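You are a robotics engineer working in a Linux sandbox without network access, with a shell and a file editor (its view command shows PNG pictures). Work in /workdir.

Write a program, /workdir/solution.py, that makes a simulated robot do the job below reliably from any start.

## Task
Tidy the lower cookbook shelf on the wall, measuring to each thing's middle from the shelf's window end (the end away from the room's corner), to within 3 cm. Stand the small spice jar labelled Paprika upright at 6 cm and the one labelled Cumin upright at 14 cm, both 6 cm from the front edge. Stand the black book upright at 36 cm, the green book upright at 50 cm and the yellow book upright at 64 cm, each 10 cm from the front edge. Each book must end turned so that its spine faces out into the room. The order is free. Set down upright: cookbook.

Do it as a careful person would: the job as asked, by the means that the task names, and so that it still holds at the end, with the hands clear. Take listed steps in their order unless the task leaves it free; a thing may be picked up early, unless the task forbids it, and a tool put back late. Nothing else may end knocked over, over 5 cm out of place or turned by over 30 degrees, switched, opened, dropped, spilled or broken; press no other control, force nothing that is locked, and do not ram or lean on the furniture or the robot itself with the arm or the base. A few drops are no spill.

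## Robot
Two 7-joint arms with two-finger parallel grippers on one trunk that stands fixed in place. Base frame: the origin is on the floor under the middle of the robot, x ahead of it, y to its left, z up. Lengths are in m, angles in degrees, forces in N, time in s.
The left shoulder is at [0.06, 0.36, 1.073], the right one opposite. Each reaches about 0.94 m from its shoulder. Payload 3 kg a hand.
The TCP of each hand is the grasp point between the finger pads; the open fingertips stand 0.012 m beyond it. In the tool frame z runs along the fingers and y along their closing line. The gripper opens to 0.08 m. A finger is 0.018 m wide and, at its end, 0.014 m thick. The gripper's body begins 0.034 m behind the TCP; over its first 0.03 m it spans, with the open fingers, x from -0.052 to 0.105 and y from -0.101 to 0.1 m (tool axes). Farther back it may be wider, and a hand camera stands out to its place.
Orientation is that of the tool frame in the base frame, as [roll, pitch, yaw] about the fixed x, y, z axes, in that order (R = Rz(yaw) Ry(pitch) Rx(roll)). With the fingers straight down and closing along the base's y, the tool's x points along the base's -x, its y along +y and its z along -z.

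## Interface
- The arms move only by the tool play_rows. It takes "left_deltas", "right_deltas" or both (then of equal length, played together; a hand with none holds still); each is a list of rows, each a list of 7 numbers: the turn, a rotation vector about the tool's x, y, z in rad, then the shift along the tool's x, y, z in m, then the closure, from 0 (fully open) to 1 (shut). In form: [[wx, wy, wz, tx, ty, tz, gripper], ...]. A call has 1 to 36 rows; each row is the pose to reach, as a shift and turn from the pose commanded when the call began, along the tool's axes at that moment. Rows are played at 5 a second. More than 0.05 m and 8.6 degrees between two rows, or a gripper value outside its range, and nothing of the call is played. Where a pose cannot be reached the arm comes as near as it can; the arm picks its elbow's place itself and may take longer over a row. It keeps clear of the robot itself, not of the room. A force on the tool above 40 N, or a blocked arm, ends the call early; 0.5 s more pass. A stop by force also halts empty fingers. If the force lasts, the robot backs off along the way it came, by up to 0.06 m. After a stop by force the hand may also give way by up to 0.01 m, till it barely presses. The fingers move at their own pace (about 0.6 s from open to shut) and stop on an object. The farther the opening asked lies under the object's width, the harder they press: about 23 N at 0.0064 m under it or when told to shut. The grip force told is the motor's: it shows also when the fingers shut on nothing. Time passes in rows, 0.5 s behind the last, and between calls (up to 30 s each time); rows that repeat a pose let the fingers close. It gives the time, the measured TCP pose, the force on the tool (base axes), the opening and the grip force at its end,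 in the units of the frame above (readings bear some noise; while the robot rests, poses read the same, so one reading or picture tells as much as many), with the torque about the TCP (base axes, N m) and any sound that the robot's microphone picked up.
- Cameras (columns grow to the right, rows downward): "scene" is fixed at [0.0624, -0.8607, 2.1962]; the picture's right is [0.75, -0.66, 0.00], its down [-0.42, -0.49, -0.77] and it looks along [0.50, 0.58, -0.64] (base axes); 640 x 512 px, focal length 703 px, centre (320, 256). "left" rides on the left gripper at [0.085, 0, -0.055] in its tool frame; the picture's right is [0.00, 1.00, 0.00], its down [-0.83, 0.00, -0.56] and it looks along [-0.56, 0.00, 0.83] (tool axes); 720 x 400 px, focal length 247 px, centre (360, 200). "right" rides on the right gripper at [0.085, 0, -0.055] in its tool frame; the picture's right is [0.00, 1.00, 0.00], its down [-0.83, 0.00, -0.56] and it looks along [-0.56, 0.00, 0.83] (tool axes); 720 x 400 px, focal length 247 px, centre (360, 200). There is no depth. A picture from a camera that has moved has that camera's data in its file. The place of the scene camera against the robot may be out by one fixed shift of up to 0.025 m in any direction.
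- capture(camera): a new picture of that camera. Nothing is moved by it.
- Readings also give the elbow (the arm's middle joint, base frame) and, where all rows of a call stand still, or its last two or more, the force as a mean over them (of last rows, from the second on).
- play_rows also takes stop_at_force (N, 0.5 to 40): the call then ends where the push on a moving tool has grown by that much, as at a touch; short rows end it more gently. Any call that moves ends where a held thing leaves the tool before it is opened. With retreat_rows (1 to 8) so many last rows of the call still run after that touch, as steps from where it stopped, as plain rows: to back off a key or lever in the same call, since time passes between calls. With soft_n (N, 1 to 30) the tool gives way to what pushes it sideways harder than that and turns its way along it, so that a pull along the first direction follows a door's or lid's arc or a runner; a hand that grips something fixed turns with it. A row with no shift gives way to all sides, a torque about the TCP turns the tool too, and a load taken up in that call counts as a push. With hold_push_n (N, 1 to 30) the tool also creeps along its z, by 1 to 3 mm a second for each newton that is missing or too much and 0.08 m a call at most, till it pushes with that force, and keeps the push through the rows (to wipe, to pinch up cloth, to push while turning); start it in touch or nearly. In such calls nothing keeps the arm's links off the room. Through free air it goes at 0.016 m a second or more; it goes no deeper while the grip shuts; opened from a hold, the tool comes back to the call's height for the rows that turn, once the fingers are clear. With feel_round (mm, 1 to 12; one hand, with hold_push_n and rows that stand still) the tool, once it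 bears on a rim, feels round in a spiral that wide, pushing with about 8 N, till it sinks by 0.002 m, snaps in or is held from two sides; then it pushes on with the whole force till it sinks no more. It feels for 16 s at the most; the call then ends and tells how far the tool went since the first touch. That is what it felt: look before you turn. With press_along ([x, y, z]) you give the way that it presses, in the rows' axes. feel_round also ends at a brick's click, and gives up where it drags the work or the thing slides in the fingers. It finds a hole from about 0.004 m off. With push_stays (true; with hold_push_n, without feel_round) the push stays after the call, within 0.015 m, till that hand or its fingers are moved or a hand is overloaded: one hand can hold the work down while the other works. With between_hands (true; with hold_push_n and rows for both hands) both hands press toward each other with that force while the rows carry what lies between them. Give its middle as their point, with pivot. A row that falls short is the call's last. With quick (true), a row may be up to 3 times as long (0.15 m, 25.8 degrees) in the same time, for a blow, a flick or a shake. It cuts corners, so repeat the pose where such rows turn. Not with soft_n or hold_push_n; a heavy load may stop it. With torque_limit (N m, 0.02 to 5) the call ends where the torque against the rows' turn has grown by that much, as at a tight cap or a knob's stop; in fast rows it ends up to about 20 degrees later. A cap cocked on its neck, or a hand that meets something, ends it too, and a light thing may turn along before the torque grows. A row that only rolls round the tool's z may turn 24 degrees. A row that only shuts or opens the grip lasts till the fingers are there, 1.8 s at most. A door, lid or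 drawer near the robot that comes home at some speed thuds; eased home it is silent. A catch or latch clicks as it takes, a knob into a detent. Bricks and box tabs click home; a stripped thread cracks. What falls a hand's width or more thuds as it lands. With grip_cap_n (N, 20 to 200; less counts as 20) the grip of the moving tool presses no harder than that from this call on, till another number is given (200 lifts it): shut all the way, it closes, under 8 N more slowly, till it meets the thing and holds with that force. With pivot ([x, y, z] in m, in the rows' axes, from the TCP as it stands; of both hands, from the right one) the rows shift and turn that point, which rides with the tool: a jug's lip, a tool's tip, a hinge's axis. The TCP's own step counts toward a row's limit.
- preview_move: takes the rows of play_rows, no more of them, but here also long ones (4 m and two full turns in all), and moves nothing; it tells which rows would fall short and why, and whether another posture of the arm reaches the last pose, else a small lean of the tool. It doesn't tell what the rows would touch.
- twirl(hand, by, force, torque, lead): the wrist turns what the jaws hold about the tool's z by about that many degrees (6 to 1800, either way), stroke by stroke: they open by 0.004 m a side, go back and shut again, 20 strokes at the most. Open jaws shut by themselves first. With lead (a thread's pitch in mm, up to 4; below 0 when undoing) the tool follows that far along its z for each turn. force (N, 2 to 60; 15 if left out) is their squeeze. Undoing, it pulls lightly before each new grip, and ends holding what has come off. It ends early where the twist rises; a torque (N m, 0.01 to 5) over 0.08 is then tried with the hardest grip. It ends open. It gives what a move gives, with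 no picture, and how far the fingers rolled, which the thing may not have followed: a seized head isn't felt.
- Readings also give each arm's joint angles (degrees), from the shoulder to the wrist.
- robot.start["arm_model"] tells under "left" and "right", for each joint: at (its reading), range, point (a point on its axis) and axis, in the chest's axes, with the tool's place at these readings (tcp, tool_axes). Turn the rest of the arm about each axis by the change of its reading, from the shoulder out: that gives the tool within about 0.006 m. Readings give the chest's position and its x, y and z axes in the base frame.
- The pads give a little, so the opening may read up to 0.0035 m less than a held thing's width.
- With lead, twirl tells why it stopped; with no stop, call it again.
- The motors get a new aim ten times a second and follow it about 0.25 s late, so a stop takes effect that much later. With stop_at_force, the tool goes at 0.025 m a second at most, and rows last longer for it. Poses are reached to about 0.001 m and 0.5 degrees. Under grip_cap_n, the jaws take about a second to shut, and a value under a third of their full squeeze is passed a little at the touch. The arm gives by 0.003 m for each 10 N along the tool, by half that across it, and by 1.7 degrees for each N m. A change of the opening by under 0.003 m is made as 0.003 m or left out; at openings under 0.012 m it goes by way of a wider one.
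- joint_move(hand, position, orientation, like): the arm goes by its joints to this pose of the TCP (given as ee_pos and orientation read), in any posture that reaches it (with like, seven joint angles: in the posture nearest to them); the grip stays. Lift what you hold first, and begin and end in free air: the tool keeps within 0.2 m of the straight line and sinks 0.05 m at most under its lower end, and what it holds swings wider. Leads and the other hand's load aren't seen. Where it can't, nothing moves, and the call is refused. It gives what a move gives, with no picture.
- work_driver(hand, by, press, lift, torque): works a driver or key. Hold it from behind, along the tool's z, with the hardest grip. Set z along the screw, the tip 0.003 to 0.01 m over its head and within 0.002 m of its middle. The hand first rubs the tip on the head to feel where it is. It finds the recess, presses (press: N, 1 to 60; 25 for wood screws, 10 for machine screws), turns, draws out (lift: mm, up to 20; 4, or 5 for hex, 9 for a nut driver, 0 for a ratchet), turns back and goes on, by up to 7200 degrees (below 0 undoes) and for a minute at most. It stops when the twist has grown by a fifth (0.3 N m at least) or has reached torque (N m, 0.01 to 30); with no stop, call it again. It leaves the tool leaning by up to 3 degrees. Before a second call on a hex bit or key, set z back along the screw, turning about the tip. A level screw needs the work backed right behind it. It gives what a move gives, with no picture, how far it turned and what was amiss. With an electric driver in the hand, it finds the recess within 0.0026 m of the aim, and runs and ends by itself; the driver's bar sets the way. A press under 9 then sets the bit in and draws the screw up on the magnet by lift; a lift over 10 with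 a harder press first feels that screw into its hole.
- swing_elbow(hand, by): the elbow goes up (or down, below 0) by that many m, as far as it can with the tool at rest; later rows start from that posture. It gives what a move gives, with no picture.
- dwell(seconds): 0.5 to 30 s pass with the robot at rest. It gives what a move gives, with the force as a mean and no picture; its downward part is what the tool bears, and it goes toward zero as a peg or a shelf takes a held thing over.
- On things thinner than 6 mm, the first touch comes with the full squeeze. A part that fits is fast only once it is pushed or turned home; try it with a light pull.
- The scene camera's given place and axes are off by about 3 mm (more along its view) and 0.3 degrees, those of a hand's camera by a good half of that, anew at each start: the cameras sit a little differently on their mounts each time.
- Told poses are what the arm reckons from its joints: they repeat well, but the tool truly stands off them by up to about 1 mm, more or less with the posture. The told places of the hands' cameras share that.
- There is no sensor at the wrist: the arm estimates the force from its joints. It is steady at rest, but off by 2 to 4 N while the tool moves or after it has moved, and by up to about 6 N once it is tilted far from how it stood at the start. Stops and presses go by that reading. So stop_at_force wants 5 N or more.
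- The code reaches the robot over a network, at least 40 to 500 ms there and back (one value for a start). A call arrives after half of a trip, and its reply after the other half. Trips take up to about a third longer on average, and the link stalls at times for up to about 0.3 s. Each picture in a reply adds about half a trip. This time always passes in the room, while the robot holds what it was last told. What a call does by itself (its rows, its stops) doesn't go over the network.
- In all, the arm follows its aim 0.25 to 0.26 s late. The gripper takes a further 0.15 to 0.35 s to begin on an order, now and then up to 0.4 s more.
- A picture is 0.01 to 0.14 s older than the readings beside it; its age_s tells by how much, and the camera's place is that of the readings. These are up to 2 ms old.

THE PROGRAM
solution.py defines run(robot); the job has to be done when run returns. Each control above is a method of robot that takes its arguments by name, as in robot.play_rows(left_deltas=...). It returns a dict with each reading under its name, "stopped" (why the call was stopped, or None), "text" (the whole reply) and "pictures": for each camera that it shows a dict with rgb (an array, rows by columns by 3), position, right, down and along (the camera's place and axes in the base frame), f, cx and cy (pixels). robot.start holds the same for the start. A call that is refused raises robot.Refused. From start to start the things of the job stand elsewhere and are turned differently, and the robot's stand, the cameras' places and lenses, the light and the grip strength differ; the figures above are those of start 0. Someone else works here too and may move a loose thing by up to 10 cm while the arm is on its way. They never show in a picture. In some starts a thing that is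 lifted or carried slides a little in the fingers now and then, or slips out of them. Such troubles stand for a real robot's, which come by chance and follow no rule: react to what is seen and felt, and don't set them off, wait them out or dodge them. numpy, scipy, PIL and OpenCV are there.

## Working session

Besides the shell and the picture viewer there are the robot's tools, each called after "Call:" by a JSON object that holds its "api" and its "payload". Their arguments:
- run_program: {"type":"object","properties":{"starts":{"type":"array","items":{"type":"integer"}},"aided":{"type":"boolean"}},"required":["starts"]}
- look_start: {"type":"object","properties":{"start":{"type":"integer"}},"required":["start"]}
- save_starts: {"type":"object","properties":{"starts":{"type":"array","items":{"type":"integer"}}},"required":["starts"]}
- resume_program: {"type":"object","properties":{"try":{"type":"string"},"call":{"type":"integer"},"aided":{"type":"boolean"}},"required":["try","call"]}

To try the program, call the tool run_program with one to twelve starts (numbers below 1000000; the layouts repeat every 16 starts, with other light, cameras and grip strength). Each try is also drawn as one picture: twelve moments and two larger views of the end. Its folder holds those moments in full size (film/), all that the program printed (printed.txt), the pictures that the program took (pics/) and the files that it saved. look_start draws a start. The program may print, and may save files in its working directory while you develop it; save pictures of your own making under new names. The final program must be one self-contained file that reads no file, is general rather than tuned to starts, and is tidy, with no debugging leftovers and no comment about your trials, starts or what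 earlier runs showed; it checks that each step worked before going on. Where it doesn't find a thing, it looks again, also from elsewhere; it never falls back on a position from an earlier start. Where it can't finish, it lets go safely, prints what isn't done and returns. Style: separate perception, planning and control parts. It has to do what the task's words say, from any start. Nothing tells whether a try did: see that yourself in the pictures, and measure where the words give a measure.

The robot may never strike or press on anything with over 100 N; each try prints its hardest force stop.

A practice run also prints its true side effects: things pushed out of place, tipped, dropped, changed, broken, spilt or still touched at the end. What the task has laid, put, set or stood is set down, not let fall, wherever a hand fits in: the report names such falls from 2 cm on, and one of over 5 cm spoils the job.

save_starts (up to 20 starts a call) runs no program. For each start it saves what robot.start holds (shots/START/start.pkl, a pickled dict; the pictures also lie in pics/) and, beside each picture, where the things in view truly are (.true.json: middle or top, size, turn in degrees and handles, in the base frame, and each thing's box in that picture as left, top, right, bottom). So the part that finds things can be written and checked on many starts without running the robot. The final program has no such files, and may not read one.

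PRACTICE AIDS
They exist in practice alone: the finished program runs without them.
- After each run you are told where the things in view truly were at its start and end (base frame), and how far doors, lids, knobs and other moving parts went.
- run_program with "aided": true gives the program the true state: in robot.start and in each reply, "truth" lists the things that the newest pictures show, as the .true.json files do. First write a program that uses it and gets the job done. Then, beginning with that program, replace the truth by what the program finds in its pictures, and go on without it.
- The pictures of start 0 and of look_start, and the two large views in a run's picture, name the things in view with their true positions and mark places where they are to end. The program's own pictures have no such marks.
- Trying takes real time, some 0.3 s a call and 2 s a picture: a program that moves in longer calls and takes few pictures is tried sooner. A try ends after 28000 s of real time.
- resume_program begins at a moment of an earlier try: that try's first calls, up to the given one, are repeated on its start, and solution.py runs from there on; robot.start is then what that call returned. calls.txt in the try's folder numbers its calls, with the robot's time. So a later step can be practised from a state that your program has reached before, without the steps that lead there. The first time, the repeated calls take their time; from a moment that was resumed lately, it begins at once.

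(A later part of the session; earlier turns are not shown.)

```bash
cd /workdir; cat src/c_plan.py
```

```text
# ======================================================================================
# Planning
# ======================================================================================

FULL_OPENING = 0.08
CAMERA_IN_TOOL = np.array([0.085, 0.0, -0.055])
CAMERA_LEAN = 34.0       # degrees between a hand camera's view and the fingers
LIFT = 0.012             # things are carried this high, so that a slip does no harm
STANDOFF = 0.03          # how far the hand stays in front of the shelf between two jobs
MIN_HAND_GAP, GOOD_HAND_GAP = 0.003, 0.009
MIN_ARM_GAP, GOOD_ARM_GAP = 0.008, 0.04
WELL_PLACED, FAIRLY_PLACED = 0.018, 0.026
TURN_TOLERANCE = 14.0

# The fixed surroundings, as (low corner, high corner) in the shelf frame.
BOARD = ((0, 0, -SHELF_THICKNESS), (SHELF_DEPTH, SHELF_LENGTH, 0))
CONTENTS = ((0, 0, 0), (SHELF_DEPTH, SHELF_LENGTH, 0.23))   # wherever a thing could stand
FURNITURE = (
    ((0, 0, SHELF_SPACING - SHELF_THICKNESS), (SHELF_DEPTH, SHELF_LENGTH, SHELF_SPACING + 0.12)),
    ((SHELF_DEPTH, -2, -2), (1, 3, 2)),                   # wall
    ((0.04, 0.02, 0.27), (SHELF_DEPTH, 0.06, 0.34)),      # brackets of the upper shelf
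    ((0.13, 0.02, 0.20), (SHELF_DEPTH, 0.06, 0.27)),
    ((0.04, 0.82, 0.27), (SHELF_DEPTH, 0.86, 0.34)),
    ((0.13, 0.82, 0.20), (SHELF_DEPTH, 0.86, 0.27)),
    ((-2, 0.9, -2), (1, 3, -0.16)),                       # the counter beyond the corner and what stands on it
    ((-2, 1.05, -2), (-0.4, 3, 0.04)),
    ((-2, 1.14, -2), (1, 3, 2)),
    ((-0.45, -2, -2), (1, 0.05, -0.1)),                   # the counter at the window and what stands on it
    ((-0.45, -2, -2), (1, -0.3, 0.15)),
    ((0.1, -2, -2), (1, -0.08, 2)),
)


def tool_rotation(pitch, yaw=0.0, camera_up=True):
    """Fingers pointing at the wall, dipped by pitch, swung by yaw and closing level."""
    level = np.array([[0.0, 0.0, 1.0], [0.0, -1.0, 0.0], [1.0, 0.0, 0.0]])
    return turn(0.0 if camera_up else 180.0, pitch, yaw) @ level


class HandShape:
    """Points on the surface of a hand, in the tool frame."""

    def __init__(self, spacing):
        self.body = np.vstack([
            box_surface((-0.021, -0.102, -0.06), (0.021, 0.102, -0.034), spacing),
            box_surface((-0.034, -0.102, -0.10), (0.034, 0.102, -0.06), 2 * spacing),
            box_surface((0.03, -0.008, -0.085), (0.07, 0.008, -0.06), spacing),
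            box_surface((0.068, -0.018, -0.088), (0.108, 0.018, -0.045), spacing),
        ])
        finger = box_surface((-0.0105, 0, -0.034), (0.0105, 0.014, 0.012), spacing)
        finger[:, 1] *= np.interp(finger[:, 2], (-0.034, -0.004), (1.9, 1.0))
        self.finger = finger

    def points(self, opening):
        finger = self.finger + (0, opening / 2, 0)
        return np.vstack([self.body, finger, finger * (1, -1, 1)])


FINE_HAND, ROUGH_HAND = HandShape(0.009), HandShape(0.035)

# Balls (x, y, z, radius) in the tool frame round the palm with its camera, and round a shut finger.
PALM = np.array([(0, y, -0.068, 0.037) for y in (-0.075, -0.025, 0.025, 0.075)]
                + [(0.045, 0, -0.072, 0.02), (0.087, 0, -0.066, 0.034)])
FINGER = np.array([(0, 0.007, 0.001, 0.014), (0, 0.015, -0.014, 0.012), (0, 0.021, -0.027, 0.013),
                   (0, 0.024, -0.04, 0.018)])


def distance(points, things=(), boxes=(BOARD,) + FURNITURE, far=0.03):
    """Signed distance from each point to the nearest of these things and boxes, up to far."""
    flat = points.reshape(-1, 3)
    nearest = np.full(len(flat), far)
    x, y, z = np.ascontiguousarray(flat.T)

    def around(middle, half):
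        (x0, y0, z0), (x1, y1, z1) = middle - half - far, middle + half + far
        return np.flatnonzero((x > x0) & (x < x1) & (y > y0) & (y < y1) & (z > z0) & (z < z1))

    for low, high in np.array(boxes, float).reshape(-1, 2, 3):
        middle, half = (low + high) / 2, (high - low) / 2
        near = around(middle, half)
        nearest[near] = np.minimum(nearest[near], box_distance(flat[near] - middle, half))
    for thing in things:
        near = around(thing.pose[:3, 3], np.abs(thing.pose[:3, :3]) @ thing.half)
        nearest[near] = np.minimum(nearest[near], thing_distance(flat[near], thing))
    return nearest.reshape(points.shape[:-1])


def shortfall(value, wanted):
    return np.maximum(0.0, 1.0 - value / wanted) ** 2


class Arm:
    """Kinematics and bulk of one arm in the base frame. Postures come in stacks, in radians."""

    def __init__(self, reading, hand):
        model = reading["arm_model"][hand]
        chest = transform(reading["chest position"],
                          Rotation.from_matrix(np.array(reading["chest axes"]).T).as_matrix())
        self.rest = np.radians(model["at"])
        self.low, self.high = np.radians(model["range"]).T
        self.points = apply(chest, np.array(model["point"]))
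        self.axes = unit(np.array(model["axis"]) @ chest[:3, :3].T)
        self.rest_tool = chest @ transform(
            model["tcp"], Rotation.from_matrix(np.array(model["tool_axes"]).T).as_matrix())
        self.cross = np.array([np.cross(np.eye(3), axis) for axis in self.axes])
        self.shoulder = self.points[1]
        self.ball_links, self.ball_centres, self.ball_radii = map(np.array, zip(*self._bulk()))

    def _bulk(self):
        """Balls (link, centre, radius) that cover the arm in its rest posture."""
        upper = unit(self.points[2] - self.shoulder)
        elbow, wrist, flange = self.points[[3, 4, 6]]
        fore = self.axes[4] * np.sign(self.axes[4] @ (wrist - elbow))
        bulge = self.axes[5] * np.sign(self.axes[0, 2])
        _, y, z = self.rest_tool[:3, :3].T
        balls = [(1, self.shoulder + d * upper, 0.065) for d in (0.18, 0.26)]
        balls += [(2, elbow + d * self.axes[3], 0.062) for d in (-0.055, 0.055)]
        balls += [(3, wrist - d * fore, 0.062) for d in (0.32, 0.26, 0.2)]
        balls += [(4, wrist - d * fore + side * bulge, radius) for d, side, radius in
                  ((0.14, 0.05, 0.045), (0.075, 0.075, 0.045), (0.0, 0.075, 0.055))]
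        balls += [(5, wrist, 0.055)] + [(5, flange - d * z, 0.048) for d in (0.145, 0.09, 0.04)]
        balls += [(6, flange - 0.025 * z + d * y, 0.036) for d in (-0.06, 0.06)]
        return balls

    def _links(self, postures):
        angles = (np.atleast_2d(postures) - self.rest)[..., None, None]
        joints = np.tile(np.eye(4), (len(angles), 7, 1, 1))
        spin = np.eye(3) + np.sin(angles) * self.cross + (1 - np.cos(angles)) * (self.cross @ self.cross)
        joints[..., :3, :3] = spin
        joints[..., :3, 3] = self.points - (spin @ self.points[..., None])[..., 0]
        for i in range(1, 7):
            joints[:, i] = joints[:, i - 1] @ joints[:, i]
        return joints

    def _tool_and_jacobian(self, postures):
        links = self._links(postures)
        tool = links[:, 6] @ self.rest_tool
        axes = (links[..., :3, :3] @ self.axes[..., None])[..., 0]
        levers = tool[:, None, :3, 3] - apply(links, self.points[:, None])[:, :, 0]
        return tool, np.concatenate([np.cross(axes, levers), axes / 4], 2).transpose(0, 2, 1)

    def tool(self, postures):
        return self._links(postures)[:, 6] @ self.rest_tool

    def balls(self, postures):
        return apply(self._links(postures)[:, self.ball_links], self.ball_centres[:, None])[:, :, 0]

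    def cover(self, posture, tool, opening):
        """Balls (x, y, z, radius) round the whole arm and its hand."""
        finger = FINGER + (0, opening / 2, 0, 0)
        hand = np.vstack([PALM, finger, finger * (1, -1, 1, 1)])
        return np.vstack([np.column_stack([self.balls(posture)[0], self.ball_radii]),
                          np.column_stack([apply(tool, hand[:, :3]), hand[:, 3]])])

    def slack(self, postures):
        """Degrees left to the nearest joint limit."""
        return np.degrees(np.minimum(postures - self.low, self.high - postures).min(-1))

    def agility(self, postures):
        """Near zero where the tool can no longer move in some direction."""
        return np.linalg.svd(self._tool_and_jacobian(postures)[1], compute_uv=False)[:, -1]

    def solve(self, targets, seeds, rounds, centring=0.0):
        """Postures near the seeds, and whether they reach the targets. Centring eases the joints."""
        postures = np.array(seeds, float)
        middle, span = (self.low + self.high) / 2, (self.high - self.low) / 2
        for left in range(rounds, -1, -1):
            tool, jacobian = self._tool_and_jacobian(postures)
            spin = Rotation.from_matrix(targets[:, :3, :3] @ tool[:, :3, :3].transpose(0, 2, 1))
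            error = np.hstack([targets[:, :3, 3] - tool[:, :3, 3], spin.as_rotvec() / 4])
            if left == 0:
                return postures, np.linalg.norm(error, axis=1) < 0.001
            off_middle = (postures - middle) / span
            drift = -(0.04 * off_middle + 0.25 * off_middle ** 7) * centring * (left > 3)
            rest = error[..., None] - jacobian @ drift[..., None]
            damped = jacobian @ jacobian.transpose(0, 2, 1) + 2e-4 * np.eye(6)
            step = drift + (jacobian.transpose(0, 2, 1) @ np.linalg.solve(damped, rest))[..., 0]
            step /= np.maximum(1.0, np.abs(step).max(1, keepdims=True) / 0.4)
            postures = np.clip(postures + step, self.low + 0.03, self.high - 0.03)


@dataclass(frozen=True, eq=False)
class Route:
    """One way to move a thing, and the tool poses that follow from it."""
    thing: Thing
    grip: np.ndarray         # the tool's pose in the thing's frame
    target: np.ndarray       # the thing's pose once it is set down
    play: float = 0.024      # by how much the fingers open wider than the thing to go round it
    lane: float = None       # None for straight across, else how far from the front edge it is carried

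    @property
    def openings(self):
        """Of the fingers: on the way in, while they move the thing, and on the way out."""
        return self.thing.size[1] + np.array([self.play, 0.0, 0.016])

    @property
    def entry(self):
        return way_out(self.thing.pose @ self.grip)[::-1]

    @property
    def exit(self):
        return way_out(self.target @ self.grip)

    @property
    def carry(self):
        grasp, release = self.thing.pose @ self.grip, self.target @ self.grip
        tools = [grasp, shifted(grasp, (0, 0, LIFT))]
        if self.lane is not None:
            tools += [shifted(grasp, (self.lane - self.thing.pose[0, 3], 0, LIFT)),
                      shifted(release, (self.lane - self.target[0, 3], 0, LIFT))]
        return tools + [shifted(release, LIFT * self._rise), release]

    @property
    def _rise(self):
        """A lifted book swings in the grip and trails its far corner: it is lowered round that."""
        lever = self.thing.half[0] - self.grip[0, 3]
        return np.array([0.0 if self.thing.is_jar else (self.target @ self.grip)[2, 3] / lever, 0.0, 1.0])

    def landing(self, tool):
        """Where the tool goes from anywhere on the way to stand its load firmly on the shelf."""
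        return shifted(tool, ((self.target @ self.grip)[2, 3] - 0.002 - tool[2, 3]) * self._rise)

    def left_at(self, tool):
        """The thing as it stands when the tool lets go of it at that pose."""
        pose = tool @ np.linalg.inv(self.grip)
        return self.thing.at(self.thing.standing(*pose[:2, 3], 0.0 if self.thing.is_jar else heading(pose)))

    def waypoints(self):
        return self.entry + self.carry[1:] + self.exit[1:]

    def carry_gap(self, waypoints, others):
        """The least gap that the hand and its load leave along these tool poses."""
        tools = interpolate(waypoints, 0.02, 6)
        load = apply(tools @ np.linalg.inv(self.grip), skin(self.thing))
        return min(distance(load, others, FURNITURE).min(), hand_gap(waypoints, self.openings[1], others))

    def settled(self, others):
        """(route, cost) with the opening and lane that suit the neighbours best, or None."""
        def gap_cost(gap):
            return 2 * shortfall(gap, GOOD_HAND_GAP) if gap >= MIN_HAND_GAP else np.inf

        def cheapest(choices, gap_of):
            best, best_cost = None, np.inf
            for choice, cost in choices:
                if cost < best_cost and (cost := cost + gap_cost(gap_of(choice))) < best_cost:
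                    best, best_cost = choice, cost
            return best, best_cost

        route, entry_cost = cheapest(
            [(replace(self, play=play), cost) for play, cost in ((0.026, 0.0), (0.02, 0.1), (0.013, 0.4))],
            lambda choice: hand_gap(choice.entry, choice.openings[0], others))
        exit_cost = gap_cost(hand_gap(self.exit, self.openings[2], others))
        if not np.isfinite(entry_cost + exit_cost):
            return None
        route, carry_cost = cheapest([(replace(route, lane=lane), cost) for lane, cost in lanes(self.thing)],
                                     lambda choice: choice.carry_gap(choice.carry, others))
        return route and (route, max(entry_cost, exit_cost) + carry_cost)


class Push(Route):
    """A route on which shut fingers slide a book toward the wall by its spine."""
    openings = (0.0, 0.0, 0.0)

    @property
    def carry(self):
        return [self.thing.pose @ self.grip, self.target @ self.grip]


def way_out(tool):
    """From a grasp straight back till the fingers are free, then out in front of the shelf."""
    fingers = tool[:3, 2]
    free = shifted(tool, -0.055 * fingers)
    deepest = apply(free, ROUGH_HAND.points(FULL_OPENING))[:, 0].max()
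    outward = np.array([-1.0, 0.0, -fingers[2]])
    return [tool, free, shifted(free, max(0.0, STANDOFF + deepest) * outward)]


def hand_gap(waypoints, opening, others):
    return distance(apply(interpolate(waypoints, 0.015, 6), FINE_HAND.points(opening)), others).min()


def lanes(thing):
    """(lane, cost): straight across, or along the shelf at some distance from its front edge."""
    if thing.is_jar:
        return [(None, 0.0), (0.035, 0.4), (0.1, 0.4), (0.17, 0.6)]
    return [(None, 0.0), (thing.half[0], 0.05), (thing.half[0] - 0.025, 0.5)]


def jar_grips(jar):
    """(grip, cost) from many sides for a standing jar, taken by its body under the lid."""
    for (pitch, height), yaw in itertools.product(((12, 0.064), (22, 0.068)), range(-75, 76, 15)):
        rotation = tool_rotation(pitch, yaw)
        tool = transform(jar.pose[:3, 3] * (1, 1, 0) + (0, 0, height) - 0.003 * rotation[:, 2], rotation)
        yield np.linalg.inv(jar.pose) @ tool, abs(yaw) / 150 + pitch / 200


def book_grips(book):
    """(grip, cost) over the spine. Low and deep is best: the book swings least in such a grip."""
    body = FINE_HAND.body[np.abs(FINE_HAND.body[:, 1]) < 0.03]
    top = book.size[2]
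    styles = [(0, True, 0.1), (8, True, 0.1), (15, True, top - 0.06), (22, True, top - 0.045),
              (30, True, top - 0.04), (10, False, 0.13), (22, False, 0.14), (28, False, top - 0.03),
              (34, False, top - 0.022), (40, False, top - 0.018)]
    for pitch, camera_up, height in styles:
        rotation = tool_rotation(pitch, 0, camera_up)
        grips = {depth: transform((depth - book.half[0], 0, height - book.half[2]), rotation)
                 for depth in np.arange(0.029, 0.004, -0.002)}
        clear = [depth for depth, grip in grips.items()
                 if box_distance(apply(grip, body), book.half).min() > 0.004]
        for depth in clear[::3]:
            cost = (0.03 - depth) * 30 + 2.0 * (depth < 0.01) + (height - 0.1) * 6 + 0.3 * (not camera_up)
            yield grips[depth], cost


def routes(thing, place):
    """(route, cost) for all ways to hold a thing and stand it at a place, the most natural first."""
    found = []
    for grip, cost in (jar_grips if thing.is_jar else book_grips)(thing):
        if thing.is_jar:
            fingers = (thing.pose @ grip)[:3, 2]
            spin = heading(thing.pose) - np.degrees(np.arctan2(fingers[1], fingers[0]))
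            found += [(Route(thing, grip, thing.standing(*place, spin + yaw)), cost + abs(yaw) / 100)
                      for yaw in (-50, -25, 0, 25, 50)]
        else:
            found.append((Route(thing, grip, thing.standing(*place)), cost))
    inward, aside = place - thing.pose[:2, 3]
    if not thing.is_jar and inward > 0.01 and abs(aside) < 0.002:
        for pitch in (0, 12, 22):
            touch = transform((-thing.half[0] - 0.013, 0, 0.07 - thing.half[2]), tool_rotation(pitch))
            found.append((Push(thing, touch, thing.pose @ transform((inward, 0, 0))), 1.0))
    return sorted(found, key=lambda pair: pair[1])


def in_place(thing, within=WELL_PLACED):
    return (np.linalg.norm(thing.pose[:2, 3] - thing.goal) < within
            and (thing.is_jar or abs(heading(thing.pose)) < TURN_TOLERANCE))


def detours(thing, place, others):
    """(name, free spot) for moves that may open a thing's way to a place, the likeliest first:
    a neighbour makes room, or the thing goes part of the way so that the other hand can take it on."""
    start = thing.pose[:2, 3]
    low, high = sorted((start[1], place[1]))
    choices = []
    for other in sorted(others, key=lambda other: abs(other.pose[1, 3] - start[1])):
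        x, y = other.pose[:2, 3]
        if low - 0.16 < y < high + 0.16:
            deepest = SHELF_DEPTH - other.half[0] - 0.012
            depths = (0.06, 0.14) if other.is_jar else np.minimum(x + np.array([0, 0.018, 0.036, 1]), deepest)
            shifts = (0, 0.05, -0.05, 0.11, -0.11, 0.2) + (() if other.is_jar else (0.02, -0.02))
            spots = dict.fromkeys((depth, y + shift) for shift in sorted(shifts, key=abs) for depth in depths)
            choices += [(other, spot) for spot in (other.goal, *spots)]
    choices += [(thing, tuple(start + share * (place - start))) for share in (0.5, 0.25, 0.75)]
    for mover, spot in choices:
        pose, rest = mover.standing(*spot), [third for third in (thing, *others) if third is not mover]
        if (apart(pose, mover.pose) > 0.015 and 0.05 < spot[1] < SHELF_LENGTH - 0.05
                and distance(apply(pose, skin(mover)), rest, FURNITURE).min() > MIN_HAND_GAP):
            yield mover.name, spot


@dataclass(frozen=True, eq=False)
class Plan:
    """A way through the air for one hand, and the route that begins at its end."""
    hand: str
    cost: float
    postures: np.ndarray     # that the arm should pass through on the way
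    route: Route = None


class Planner:
    """Chooses hands, grips, viewpoints and ways through the air. It moves nothing."""

    def __init__(self, start):
        self.arms = {hand: Arm(start, hand) for hand in HANDS}
        self.random = np.random.default_rng(0)
        mast = [(-0.18, 0.0, z, 0.04) for z in np.arange(0.8, 1.5, 0.06)] + [(-0.16, 0.0, 1.56, 0.1)]
        feet = [(*(arm.shoulder - (0, 0, d)), 0.095) for arm in self.arms.values() for d in (0, 0.12, 0.24)]
        self.trunk = np.array(mast + feet)

    def arm_gap(self, hand, stack, world, postures, with_hand):
        """For each posture of a stack, its gap to the room, the things and the rest of the robot."""
        arm, idle = self.arms[hand], other_hand(hand)
        shape = ROUGH_HAND.points(FULL_OPENING)
        balls, tools = arm.balls(stack), arm.tool(stack)
        to_shelf = np.linalg.inv(world.shelf)
        gap = (distance(apply(to_shelf, balls), world.known(), far=0.12) - arm.ball_radii).min(1)
        if with_hand:
            gap = np.minimum(gap, distance(apply(to_shelf @ tools, shape), world.known(),
                                           (BOARD, CONTENTS) + FURNITURE, far=0.06).min(1))
        palm = np.vstack([PALM, (0, 0, -0.015, 0.04)])
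        centres = np.concatenate([balls, apply(tools, palm[:, :3])], 1)
        radii = np.append(arm.ball_radii, palm[:, 3])
        idle_tool = self.arms[idle].tool(postures[idle])[0]
        fixed = np.vstack([self.trunk, self.arms[idle].cover(postures[idle], idle_tool, FULL_OPENING)])
        links = np.append(arm.ball_links, np.full(len(palm), 6))
        near, far = links <= 1, links >= 5
        clear = np.linalg.norm(centres[:, ~near, None] - fixed[:, :3], axis=-1) - radii[~near, None] - fixed[:, 3]
        folded = (np.linalg.norm(centres[:, near, None] - centres[:, None, far], axis=-1)
                  - radii[near, None] - radii[far])
        return np.minimum(gap, np.minimum(clear.min((1, 2)), folded.min((1, 2))))

    def _strain(self, hand, stack, world, postures, with_hand):
        """How awkward each posture is, and its gap."""
        arm, gap = self.arms[hand], self.arm_gap(hand, stack, world, postures, with_hand)
        return (3 * shortfall(arm.slack(stack), 30) + 2 * shortfall(gap, GOOD_ARM_GAP)
                + 4 * shortfall(arm.agility(stack), 0.09)), gap

    def follow(self, hand, stack, paths, world, postures):
        """The worst strain of each posture on its path of tool poses, infinite where it cannot
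        follow. The arm follows rows with the least joint motion, as is done here."""
        worst = np.zeros(len(stack))
        alive = np.arange(len(stack))
        for step in range(max(map(len, paths))):
            targets = world.shelf @ np.array([paths[i][min(step, len(paths[i]) - 1)] for i in alive])
            after, good = self.arms[hand].solve(targets, stack, 5)
            strain, gap = self._strain(hand, after, world, postures, False)
            good &= (gap > MIN_ARM_GAP) & (np.abs(after - stack).max(1) < 0.5)
            worst[alive] = np.where(good, np.maximum(worst[alive], strain), np.inf)
            alive, stack = alive[good], after[good]
            if not good.any():
                break
        return worst

    def _openings(self, hand, paths, world, postures, seeds):
        """(cost, index of the path, posture) for postures in which the paths can be begun."""
        arm = self.arms[hand]
        owner = np.repeat(np.arange(len(paths)), seeds)
        stack = 0.6 * self.random.uniform(arm.low, arm.high, (len(owner), 7)) + 0.2 * (arm.low + arm.high)
        stack[:, [0, 2]] = postures[hand][[0, 2]] + self.random.normal(0, 0.4, (len(owner), 2))
        stack[::seeds] = postures[hand]
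        centring = self.random.uniform(0, 1, (len(owner), 1)) ** 2
        stack, good = arm.solve(world.shelf @ np.array([paths[i][0] for i in owner]), stack, 45, centring)
        good &= self.arm_gap(hand, stack, world, postures, True) > MIN_ARM_GAP
        if not good.any():
            return []
        owner, stack = owner[good], stack[good]
        cost = self.follow(hand, stack, [paths[i] for i in owner], world, postures)
        cost += 0.1 * np.linalg.norm(stack - postures[hand], axis=1) + 0.1 * stack[:, 2] ** 2
        return [entry for entry in zip(cost, owner, stack) if np.isfinite(entry[0])]

    def _approach(self, hand, goal, path, world, postures, tries=48):
        """The best (cost, postures) from where the arm is to the start of a path, or None.
        Curves toward the goal posture only suggest the tool's way; the arm is made to track it."""
        arm, start = self.arms[hand], postures[hand]
        span = np.abs(goal - start).max()
        shares = np.linspace(0, 1, int(span / 0.12) + 8)[1:, None, None]
        bends = self.random.normal(0, 1, (tries, 7)) * np.linspace(0, 0.25 + 0.25 * span, tries)[:, None]
        curves = start + shares * (goal - start) + 4 * shares * (1 - shares) * bends
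        ends = np.array([start, goal])
        start_gap, goal_gap = self.arm_gap(hand, ends, world, postures, True)
        trail, worst = np.tile(start, (tries, 1, 1)), np.zeros(tries)
        good = np.ones(tries, bool)
        for share, curve in zip(shares.ravel(), curves):
            stack, reached = arm.solve(arm.tool(curve), trail[:, -1], 5)
            strain, gap = self._strain(hand, stack, world, postures, True)
            needed = min(0.02, min(start_gap + 0.03 * share, goal_gap + 0.03 * (1 - share)) - 0.008)
            good &= reached & (gap > needed) & (np.abs(stack - trail[:, -1]).max(1) < 0.4)
            trail, worst = np.concatenate([trail, stack[:, None]], 1), np.maximum(worst, strain)
        if not good.any():
            return None
        trail, worst = trail[good], worst[good]
        cost = (self.follow(hand, trail[:, -1], [path] * len(trail), world, postures) + 0.4 * worst
                + 0.1 * np.linalg.norm(np.diff(trail, axis=1), axis=2).sum(1) + 0.1 * trail[:, -1, 2] ** 2)
        return (cost.min(), trail[cost.argmin(), 1:]) if np.isfinite(cost.min()) else None

    def _plans(self, hand, jobs, world, postures, seeds, wanted=4):
        """Plans for the most promising of some jobs, each a (cost, path of tool poses, route)."""
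        openings = self._openings(hand, [path for _, path, _ in jobs], world, postures, seeds)
        plans, tried = [], []
        for _, i, goal in sorted(openings, key=lambda entry: entry[0] + jobs[entry[1]][0]):
            if len(plans) == wanted or len(tried) == 3 * wanted:
                break
            if all(np.abs(goal - other).max() > (0.5 if i == j else 0.15) for j, other in tried):
                tried.append((i, goal))
                cost, path, route = jobs[i]
                if found := self._approach(hand, goal, path, world, postures):
                    plans.append(Plan(hand, cost + found[0], found[1], route))
        return plans

    def moves(self, name, place, world, postures, parked, batch=14):
        """Plans that stand a thing at a place while the other arm is parked, the best first."""
        others, plans = world.known(but=name), []
        candidates = routes(world.things[name], place)
        for first in range(0, len(candidates), batch):
            if any(plan.cost < candidates[first][1] + 0.8 for plan in plans):
                break
            settled = [(route.settled(others), cost) for route, cost in candidates[first:first + batch]]
            jobs = [(cost + found[1], interpolate(found[0].waypoints(), 0.05, 12), found[0])
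                    for found, cost in settled if found]
            for hand in HANDS if jobs else ():
                plans += self._plans(hand, jobs, world, {**parked, hand: postures[hand]}, seeds=20)
        return sorted(plans, key=lambda plan: plan.cost)

    def _possible(self, chain, world, parked):
        """Whether a chain of moves, each a (name, place), can be made one after the other."""
        for name, place in chain:
            if not self.moves(name, place, world, parked, parked):
                return False
            world = world.supposing(name, place)
        return True

    def _first_moves(self, chain, count, world, postures, parked):
        """Plans for the first of so many detours that make a chain of moves possible."""
        name, place = chain[0]
        if count == 0:
            return self.moves(name, place, world, postures, parked)
        for detour in detours(world.things[name], place, world.known(but=name)):
            if (self._possible(chain, world.supposing(*detour), parked)
                    and (plans := self._first_moves([detour] + chain, count - 1, world, postures, parked))):
                return plans
        return []

    def next_moves(self, names, world, postures, parked):
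        """(name, plans) for the first of these things that can be brought nearer to its place, or None."""
        for name, count in itertools.product(names, range(3)):
            if plans := self._first_moves([(name, world.things[name].goal)], count, world, postures, parked):
                return name, plans
        return None

    def views(self, hand, eye_y, aim_y, world, postures):
        """Plans that bring a hand's camera before the shelf near eye_y, looking at aim_y."""
        jobs = []
        for back, aside, up, camera_up in itertools.product(
                (0.2, 0.26, 0.32), (-0.12, 0.0, 0.12), (0.2, 0.26, 0.32), (True, False)):
            eye = np.array([-back, eye_y + aside, up])
            sight = unit(np.array([0.06, aim_y, 0.06]) - eye)
            lean = 4 - CAMERA_LEAN if camera_up else CAMERA_LEAN - 10
            rotation = tool_rotation(np.degrees(np.arcsin(-sight[2])) + lean,
                                     np.degrees(np.arctan2(sight[1], sight[0])), camera_up)
            cost = 3 * abs(back - 0.26) + 4 * abs(aside) + 3 * abs(up - 0.26) + 0.4 * (not camera_up)
            jobs.append((cost, [transform(eye - rotation @ CAMERA_IN_TOOL, rotation)], None))
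        return sorted(self._plans(hand, jobs, world, postures, seeds=6, wanted=6), key=lambda plan: plan.cost)
```

```bash
cd /workdir; ls runs/023_start204; cat runs/023_start204/printed.txt; cat runs/023_start204/trace.txt | cut -c1-220 | tail -150
```

```text
calls.txt
film
film.png
log.json
pics
printed.txt
solution.py
trace.txt
SURVEY pap(51 406) cum(44 495) bla(86 604 y0) gre(78 689 y0) yel(89 781 y0)
MOVE pap right c1.1 p12 y60 up z0.065 d0.021 
MOVE cum right c1.7 p22 y15 up z0.069 d0.019 
MOVE bla left c0.9 p-0 y0 up z0.100 d0.023 
MOVE gre left c2.1 p8 y0 up z0.100 d0.019 
MOVE yel left c1.7 p34 y0 down z0.198 d0.021 
SURVEY pap(58 60) cum(58 140) bla(100 360 y-0) gre(96 499 y1) yel(96 651 y0)
Done: both jars and all three books stand in their places.
END cpu 42 real 757
   17 pic right
   18 play_ right t39 (0.050 0.404 0.064) F [5.7, 1.6, 1.8] w 0.0429 39.7 [21, 21, -3, 89, 95, 41, 74] 
   19 play_ right t40 (0.051 0.403 0.077) F [4.8, 1.0, 0.0] w 0.0429 39.6 [21, 20, -3, 88, 93, 42, 76] 
   20 play_ right t46 (0.053 0.288 0.077) F [4.1, 1.9, 0.0] w 0.0429 39.4 [16, 13, -6, 97, 98, 37, 72] 
   21 pic left pap(0.054 0.290 0.062 y-74 t0)
   22 pic right
   23 play_ right t52 (0.057 0.173 0.077) F [3.5, 0.9, -0.4] w 0.0429 39.6 [12, 10, -9, 102, 101, 34, 70] 
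   24 pic left pap(0.058 0.174 0.062 y-86 t0)
   25 pic right
   26 play_ right t57 (0.060 0.057 0.076) F [4.4, 1.9, -0.3] w 0.0429 39.6 [7, 9, -12, 102, 104, 31, 69] 
   27 pic left pap(0.062 0.058 0.061 y-98 t0)
   28 pic right
   29 play_ right t59 (0.060 0.057 0.064) F [3.8, 2.0, 3.7] w 0.0429 40.1 [7, 10, -12, 103, 106, 31, 67] 
   30 play_ right t61 (0.060 0.057 0.064) F [4.1, 1.8, 1.8] w 0.0599 0.0 [7, 10, -12, 103, 106, 32, 66] 
   31 play_ right t67 (-0.062 0.035 0.090) F [3.7, 0.9, 0.3] w 0.0599 0.1 [10, -12, -17, 124, 101, 31, 66] 
   32 pic left pap(0.062 0.058 0.049 y-98 t0)
   33 pic right
      align True pap(56 59)
MOVE cum right c1.7 p22 y15 up z0.069 d0.019 
   34 play_ right t78 (-0.235 -0.046 0.460) F [6.3, 0.0, 0.8] w 0.0599 0.0 [4, -35, -19, 110, 102, 38, 8] 
   35 play_ right t82 (-0.327 -0.107 0.574) F [8.4, 1.5, 1.8] w 0.0599 0.1 [-3, -35, -21, 96, 99, 43, -56] 
   36 play_ right t87 (-0.318 0.181 0.617) F [6.0, 0.5, 1.7] w 0.0599 0.1 [-15, -36, 14, 91, 71, 26, -123] 
   37 play_ right t92 (-0.056 0.481 0.109) F [2.3, 1.8, 0.2] w 0.0599 0.1 [-78, -27, 103, 109, 13, 0, -164] 
   38 pic left
   39 pic right
      align True cum(41 496)
   40 play_ right t95 (-0.057 0.482 0.109) F [2.9, 0.8, -0.1] w 0.0699 0.0 [-78, -27, 103, 109, 13, 0, -164] 
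      preview every row is in reach
   41 play_ right t97 (-0.008 0.481 0.090) F [3.1, 0.3, 2.5] w 0.0699 0.0 [-96, -29, 119, 101, 16, -1, -168] 
   42 pic left
   43 pic right
      align True cum(42 496)
   44 play_ right t100 (0.041 0.495 0.069) F [2.9, 2.0, -0.2] w 0.0699 0.1 [-111, -36, 131, 88, 16, 1, -168] 
   45 pic right
   46 play_ right t102 (0.042 0.495 0.069) F [2.5, 1.3, -0.5] w 0.0431 39.9 [-111, -36, 131, 88, 16, 1, -168] 
   47 play_ right t104 (0.042 0.494 0.082) F [3.4, 0.4, -2.2] w 0.0431 40.2 [-111, -35, 130, 88, 16, 3, -168] 
   48 play_ right t109 (0.047 0.377 0.080) F [2.9, 2.3, 0.2] w 0.0431 40.1 [-101, -35, 113, 100, 18, 1, -163] 
   49 pic left cum(0.050 0.377 0.061 y120 t1)
   50 pic right
   51 play_ right t115 (0.054 0.258 0.081) F [2.0, 0.2, 0.1] w 0.0431 40.1 [-99, -40, 101, 105, 21, 3, -159] 
   52 pic left cum(0.057 0.257 0.061 y106 t0)
   53 pic right
   54 play_ right t121 (0.061 0.140 0.081) F [2.3, -1.0, -1.0] w 0.0431 40.0 [-104, -44, 96, 107, 22, 7, -155] 
   55 pic left cum(0.063 0.139 0.061 y93 t0)
   56 pic right
   57 play_ right t123 (0.060 0.140 0.069) F [2.1, -2.1, 1.2] w 0.0431 39.4 [-104, -44, 97, 108, 22, 5, -154] 
   58 play_ right t125 (0.061 0.140 0.068) F [0.9, -1.9, -1.3] w 0.06 0.0 [-104, -44, 97, 108, 22, 5, -154] 
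   59 play_ right t131 (-0.064 0.161 0.118) F [2.4, -0.5, -0.5] w 0.06 0.0 [-72, -46, 71, 128, 24, 9, -158] 
   60 pic left cum(0.063 0.139 0.049 y93 t0)
   61 pic right
      align True cum(59 141)
   62 play_ right t139 (-0.109 0.149 0.119) F [1.8, -2.8, 1.5] w 0.06 0.0 [-63, -49, 63, 132, 52, 17, -118] 
   63 play_ right t142 (-0.146 0.141 0.115) F [2.6, -3.2, -0.2] w 0.06 0.1 [-57, -53, 55, 136, 74, 28, -71] 
   64 play_ right t146 (-0.171 0.138 0.116) F [2.7, 0.9, 0.1] w 0.06 0.1 [-51, -53, 46, 140, 89, 36, -21] 
   65 play_ right t150 (-0.192 0.137 0.134) F [3.7, -0.8, 0.1] w 0.06 0.1 [-42, -51, 36, 144, 102, 41, 29] 
   66 play_ right t154 (-0.207 0.123 0.175) F [6.3, -0.3, -0.2] w 0.06 0.1 [-31, -48, 23, 146, 118, 44, 75] 
MOVE bla left c0.9 p-0 y0 up z0.100 d0.023 
   67 play_ left t159 (-0.196 0.706 0.369) F [2.7, -4.0, -1.0] w 0.08 0.0 [19, -28, 1, 102, -34, 57, -4] 
   68 play_ left t161 (-0.177 0.661 0.390) F [1.1, -2.9, 0.2] w 0.08 0.0 [10, -25, 14, 104, -71, 50, -10] 
   69 play_ left t163 (-0.105 0.611 0.303) F [2.3, -3.5, 0.1] w 0.08 0.0 [5, -16, 18, 109, -102, 41, -23] 
   70 play_ left t166 (-0.038 0.603 0.099) F [1.6, -2.8, 0.3] w 0.08 0.2 [2, -4, 18, 115, -137, 29, -38] 
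   71 pic left
   72 pic right
      align True bla(81 605 y0)
   73 play_ left t168 (-0.038 0.602 0.100) F [2.9, -2.1, 0.2] w 0.0619 0.1 [2, -4, 17, 115, -136, 28, -39] 
      preview every row is in reach
   74 play_ left t170 (-0.028 0.604 0.100) F [2.0, -2.4, -0.3] w 0.0619 0.1 [2, -2, 17, 113, -137, 29, -39] 
   75 pic left
   76 pic right
      align True bla(82 604 y0)
   77 play_ left t173 (0.027 0.603 0.101) F [1.8, -3.4, -1.2] w 0.0619 0.0 [1, 8, 17, 102, -137, 26, -42] 
   78 pic left
   79 play_ left t175 (0.027 0.603 0.100) F [1.9, -3.4, -0.8] w 0.0359 40.1 [1, 8, 17, 102, -137, 26, -42] 
   80 play_ left t177 (0.029 0.603 0.110) F [3.6, -3.6, -9.6] w 0.0359 40.3 [1, 8, 16, 101, -134, 25, -46] 
   81 play_ left t182 (0.039 0.490 0.113) F [2.8, -2.1, -8.2] w 0.0359 39.9 [9, 17, 20, 91, -124, 35, -58] 
   82 pic left bla(0.096 0.489 0.107 y0 t6)
   83 pic right
   84 play_ left t189 (0.054 0.360 0.113) F [2.3, -0.9, -4.8] w 0.0359 39.3 [20, 34, 23, 69, -115, 44, -74] 
   85 pic left bla(0.111 0.359 0.107 y0 t5)
   86 pic right
   87 play_ left t191 (0.043 0.359 0.100) F [5.7, -1.8, 3.7] w 0.0359 39.6 [21, 32, 22, 73, -117, 45, -70] 
   88 play_ left t193 (0.043 0.360 0.100) F [3.3, -2.3, 0.0] w 0.0521 0.1 [21, 32, 22, 73, -117, 44, -70] 
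   89 play_ left t197 (-0.040 0.359 0.098) F [3.8, -3.2, -0.5] w 0.0521 0.1 [22, 19, 23, 92, -116, 50, -64] 
   90 pic left bla(0.101 0.358 0.100 y0 t0)
   91 pic right
      align True bla(100 360 y-0)
MOVE gre left c2.1 p8 y0 up z0.100 d0.019 
   92 play_ left t202 (-0.043 0.487 0.135) F [3.3, -2.5, 0.2] w 0.0521 0.1 [12, 3, 17, 105, -128, 28, -52] 
   93 play_ left t204 (-0.041 0.687 0.109) F [2.7, -3.1, -0.5] w 0.0521 0.1 [3, -6, 6, 113, -138, 12, -40] 
   94 pic left
   95 pic right
      align True gre(77 691 y0)
   96 play_ left t206 (-0.041 0.687 0.108) F [3.7, -3.6, 0.2] w 0.06 0.1 [3, -6, 6, 113, -138, 12, -40] 
      preview every row is in reach
   97 play_ left t207 (-0.031 0.690 0.108) F [1.3, -2.5, -0.5] w 0.06 0.0 [2, -5, 6, 112, -136, 12, -42] 
   98 pic left
   99 pic right
      align True gre(77 691 y0)
   100 play_ left t211 (0.024 0.690 0.099) F [2.3, -3.5, 0.2] w 0.06 0.0 [2, 5, 5, 101, -138, 11, -41] 
   101 pic left
   102 play_ left t212 (0.024 0.690 0.099) F [4.6, -4.1, 0.4] w 0.034 39.9 [2, 5, 5, 101, -138, 11, -41] 
   103 play_ left t214 (0.023 0.690 0.112) F [2.8, -2.7, -8.2] w 0.034 40.4 [2, 5, 4, 100, -133, 9, -46] 
   104 play_ left t220 (0.040 0.594 0.112) F [3.0, -3.0, -7.5] w 0.034 39.7 [8, 10, 8, 96, -117, 18, -61] 
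   105 pic left gre(0.096 0.594 0.118 y0 t0)
   106 pic right
   107 play_ left t225 (0.056 0.499 0.112) F [2.6, -2.1, -6.9] w 0.034 40.5 [14, 19, 11, 86, -106, 26, -72] 
   108 pic left gre(0.112 0.498 0.116 y0 t1)
   109 pic right
   110 play_ left t227 (0.045 0.499 0.101) F [3.7, -3.3, -4.6] w 0.034 40.1 [15, 17, 11, 90, -110, 27, -67] 
   111 play_ left t229 (0.045 0.499 0.098) F [3.3, -2.7, 0.8] w 0.05 0.2 [15, 17, 11, 90, -109, 27, -68] 
   112 play_ left t233 (-0.041 0.498 0.111) F [3.3, -2.1, 0.2] w 0.05 0.1 [16, 3, 12, 106, -109, 30, -65] 
   113 pic left gre(0.100 0.498 0.105 y0 t0)
   114 pic right
      align True gre(97 500 y-0)
MOVE yel left c1.7 p34 y0 down z0.198 d0.021 
   115 play_ left t238 (-0.102 0.498 0.207) F [2.7, -3.0, 0.0] w 0.05 0.1 [18, -8, 13, 107, -72, 34, -56] 
   116 play_ left t241 (-0.096 0.579 0.246) F [1.4, -3.5, -0.4] w 0.05 0.0 [17, -13, 7, 107, -42, 33, -29] 
   117 play_ left t245 (-0.043 0.780 0.244) F [2.0, -2.8, -1.2] w 0.05 0.0 [10, -12, -6, 107, -8, 29, 8] 
   118 pic left
   119 pic right
      align True yel(88 781 y0)
   120 play_ left t247 (-0.044 0.780 0.244) F [2.5, -2.9, -0.8] w 0.0619 0.0 [10, -12, -6, 107, -8, 29, 8] 
      preview every row is in reach
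   121 play_ left t249 (-0.018 0.779 0.228) F [2.3, -1.7, -0.3] w 0.0619 0.1 [10, -8, -6, 105, -7, 27, 7] 
   122 pic left
   123 pic right
      align True yel(88 781 y0)
   124 play_ left t252 (0.026 0.780 0.199) F [1.6, -2.1, 0.1] w 0.0619 0.1 [9, 0, -7, 100, -5, 24, 7] 
   125 pic left
   126 play_ left t255 (0.026 0.780 0.199) F [1.5, -2.2, 0.3] w 0.0359 39.8 [9, 0, -7, 100, -6, 24, 7] 
   127 play_ left t256 (0.028 0.780 0.207) F [2.5, -1.1, -9.6] w 0.0359 39.3 [9, 1, -7, 98, -5, 26, 6] 
   128 play_ left t260 (0.039 0.711 0.216) F [2.3, 1.3, 1.1] w 0.0365 40.0 [12, 4, -4, 93, -16, 27, 18] 
   129 pic left yel(0.095 0.715 0.111 y1 t3)
   130 pic right
   131 play_ left t264 (0.053 0.639 0.215) F [2.0, 3.9, 6.4] w 0.0376 40.0 [17, 10, -3, 84, -23, 32, 28] 
   132 pic left yel(0.109 0.650 0.111 y1 t5)
   133 pic right
   134 play_ left t266 (0.045 0.640 0.215) F [2.5, -1.7, -2.8] w 0.0365 40.1 [17, 8, -3, 88, -24, 30, 28] stopped in row 2 (left hand): the force on the tool changed by as much as was asked; the commanded pose now lies o
   135 play_ left t268 (0.045 0.640 0.216) F [1.3, -2.1, -0.1] w 0.0517 0.2 [17, 8, -3, 88, -24, 30, 28] 
   136 play_ left t272 (-0.043 0.640 0.267) F [3.1, -2.7, -0.5] w 0.0515 0.0 [19, -7, -2, 98, -26, 35, 30] 
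   137 pic left yel(0.100 0.650 0.110 y0 t0)
   138 pic right
      align True yel(96 651 y-0)
   139 play_ left t276 (-0.097 0.672 0.268) F [1.8, -2.9, 0.2] w 0.0515 0.0 [21, -14, -5, 100, -13, 49, 12] 
   140 play_ left t278 (-0.163 0.683 0.265) F [1.3, -0.2, -0.5] w 0.0515 0.0 [25, -21, -10, 101, 0, 64, -5] 
   141 pic left
   142 pic right
SURVEY pap(58 60) cum(58 140) bla(100 360 y-0) gre(96 499 y1) yel(96 651 y0)
Done: both jars and all three books stand in their places.
END cpu 42 real 757
```

```bash
cd /workdir; cat dev/trace.py; ls runs | tr '\n' ' '; ls runs/*/log.json | wc -l
```

```text
import json as _json, time as _time
LOG=[]; STATE={}
def _true_things(truth, shelf):
    out={}
    for t in truth:
        if 'centre' not in t or 'size' not in t: continue
        name=t['name']
        if name=='cookbook': name={0.2:'black book',0.21:'green book',0.22:'yellow book'}.get(t['size'][2])
        if name in [T.name for T in THINGS]:
            p=apply(np.linalg.inv(shelf),np.array([t['centre']]))[0]
            if p[2]<0.3: out[name]=(p,(t['yaw']+90-heading(shelf)+180)%360-180,t['tilt'])
    return out
class _Spy:
    def __init__(s,r):
        s.r=r; s.start=r.start; s.Refused=r.Refused; s.last=r.start; s.n=0; s.seen={}; STATE['spy']=s
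        for t in r.start.get('truth',[]):
            if t['name']=='lower cookbook shelf': STATE['shelf']=transform(t['top'],turn(yaw=t['yaw']-90))@transform((-0.11,-0.44,0))
    def __getattr__(s,k):
        def f(**kw):
            try: rep=getattr(s.r,k)(**kw)
            except s.Refused as e:
                print('   REFUSED',k,e); raise
            S=STATE.get('shelf',STATE['tidier'].world.shelf)
            if k=='capture':
                s.n+=1; c=kw['camera']; p=rep['pictures'][c]; tr=rep.get('truth',[])
                LOG.append(dict(n=s.n,cam=c,pos=list(map(float,p['position'])),truth=tr,t=s.last['t'],w=s.last.get(c+'_grip_width'),gf=s.last.get(c+'_grip_force'),
                                reading={a:v for a,v in s.last.items() if a.startswith(HANDS)},shelf=None if STATE['tidier'].world.shelf is None else STATE['tidier'].world.shelf.tolist(),
                                things={t.name:t.pose.tolist() for t in STATE['tidier'].world.known()}))
                _json.dump(LOG,open('log.json','w'))
                ch=[]
                for n,(q,yaw,tl) in (_true_things(tr,S) if tr else {}).items():
                    v='%s(%.3f %.3f %.3f y%.0f t%.0f)'%(n[:3],*q,yaw,tl)
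                    o=s.seen.get(n)
                    if o is None or np.abs(o[0]-q).max()>0.0015 or abs(o[2]-tl)>0: ch.append(v); s.seen[n]=(q,yaw,tl)
                _log('   %d pic'%s.n,c,*ch)
            elif k=='preview_move': _log('      preview',rep['text'][:400])
            else:
                s.n+=1; s.last=rep; h=kw.get('hand') or ('left' if 'left_deltas' in kw else 'right')
                P=np.array(rep[h+'_ee_pos']); P=apply(np.linalg.inv(S),P[None])[0] if S is not None else P
                snd=[v for a,v in rep.items() if ('sound' in a or 'heard' in a) and v]
                if snd: print('sound',snd)
                _log('   %d'%s.n,k[:5],h,'t%.0f'%rep['t'],'(%.3f %.3f %.3f)'%tuple(P),'F',rep[h+'_contact_force'],'w',rep[h+'_grip_width'],rep[h+'_grip_force'],[round(v) for v in rep[h+'_joint angles']],(rep['stopped'] or '')[:250],*snd)
            return rep
        return f
_print=print
def _log(*a):
    with open('trace.txt','a') as f: _print(*a,file=f)
def print(*a):
    _log(*a); _print(*[str(x)[:170] for x in a])
def _wrap(cls,name,before=None,after=None):
    f=getattr(cls,name)
    def g(s,*a,**k):
        if before: before(s,*a,**k)
        r=f(s,*a,**k)
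        if after: after(s,r,*a,**k)
        return r
    setattr(cls,name,g)
def _mv(s,plan):
    r=plan.route; g=r.entry[-1]
    print('MOVE',r.thing.name[:3],plan.hand,'c%.1f p%.0f y%.0f %s z%.3f d%.3f'%(plan.cost,np.degrees(np.arcsin(-g[2,2])),np.degrees(np.arctan2(g[1,2],g[0,2])),'up' if g[2,0]>0 else 'down',g[2,3],r.grip[0,3]+r.thing.half[0]),'' if np.allclose(r.target[:2,3],r.thing.goal) else 'ASIDE %s'%r.target[:2,3].round(3))
def _desc(t): return '%s(%.0f %.0f%s)'%(t.name[:3],*(1000*t.pose[:2,3]),'' if t.is_jar else ' y%.0f'%heading(t.pose))
_wrap(Tidier,'__init__',after=lambda s,r,*a:STATE.update(tidier=s))
_wrap(Tidier,'move',before=_mv)
_wrap(World,'survey',after=lambda s,r,v:print('SURVEY',*[_desc(t) for t in s.known()],*sorted(s.lost)))
_wrap(World,'align',after=lambda s,r,v,n,**k:_log('      align',r,_desc(s.things[n])))
_run=run
def run(robot):
    t=_time.time(); _run(_Spy(robot)); print('END cpu %.0f real %.0f'%(_time.process_time(),_time.time()-t))
003_start5 004_start0 005_start0 006_start5 007_start5 008_start5 009_start1 009_start11 009_start12 009_start2 009_start3 009_start6 010_start4 010_start7 011_start10 011_start13 011_start14 011_start15 011_start21 011_start37 011_start8 011_start9 012_start8 013_start101 013_start102 013_start103 013_start104 013_start107 013_start108 013_start112 013_start113 013_start114 013_start115 014_start0 014_start6 015_start3 015_start6 016_start11 016_start2 016_start5 016_start9 017_start200 017_start201 017_start202 017_start203 017_start204 017_start205 017_start206 017_start207 017_start208 017_start209 017_start210 017_start211 022_start16 022_start211 022_start29 022_start310 022_start312 022_start320 022_start323 022_start337 022_start340 022_start343 022_start352 022_start365 023_start200 023_start204 023_start205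 023_start211 023_start337 023_start365 54
```

```bash
cd /workdir; cat runs/017_start204/printed.txt; cat runs/017_start200/printed.txt; grep -n -i "stop" runs/017_start204/calls.txt runs/017_start200/calls.txt | cut -c1-260 | grep -v stop_at_force | head; sed -n 120,140p runs/017_start204/calls.txt | cut -c1-200
```

```text
Looking again: stopped in row 3 (left hand): the force on the tool changed by as much as was asked; the commanded pose now lies on the row's line, as far along as the tool got
Done: both jars and all three books stand in their places.
Looking again: stopped in row 6 (left hand): the force on the tool changed by as much as was asked; the commanded pose now lies on the row's line, as far along as the tool got
Done: both jars and all three books stand in their places.
120 241.6 s play_rows
121 243.8 s play_rows
122 246.0 s play_rows
123 248.4 s play_rows
124 248.5 s capture
125 248.7 s capture
126 250.5 s play_rows
127 250.6 s preview_move
128 251.7 s play_rows
129 251.8 s capture
130 252.0 s capture
131 255.3 s play_rows
132 255.4 s capture
133 257.2 s play_rows
134 258.6 s play_rows
135 263.3 s play_rows
136 263.4 s capture
137 263.6 s capture
138 265.4 s play_rows
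139 267.9 s play_rows
140 271.8 s play_rows
```

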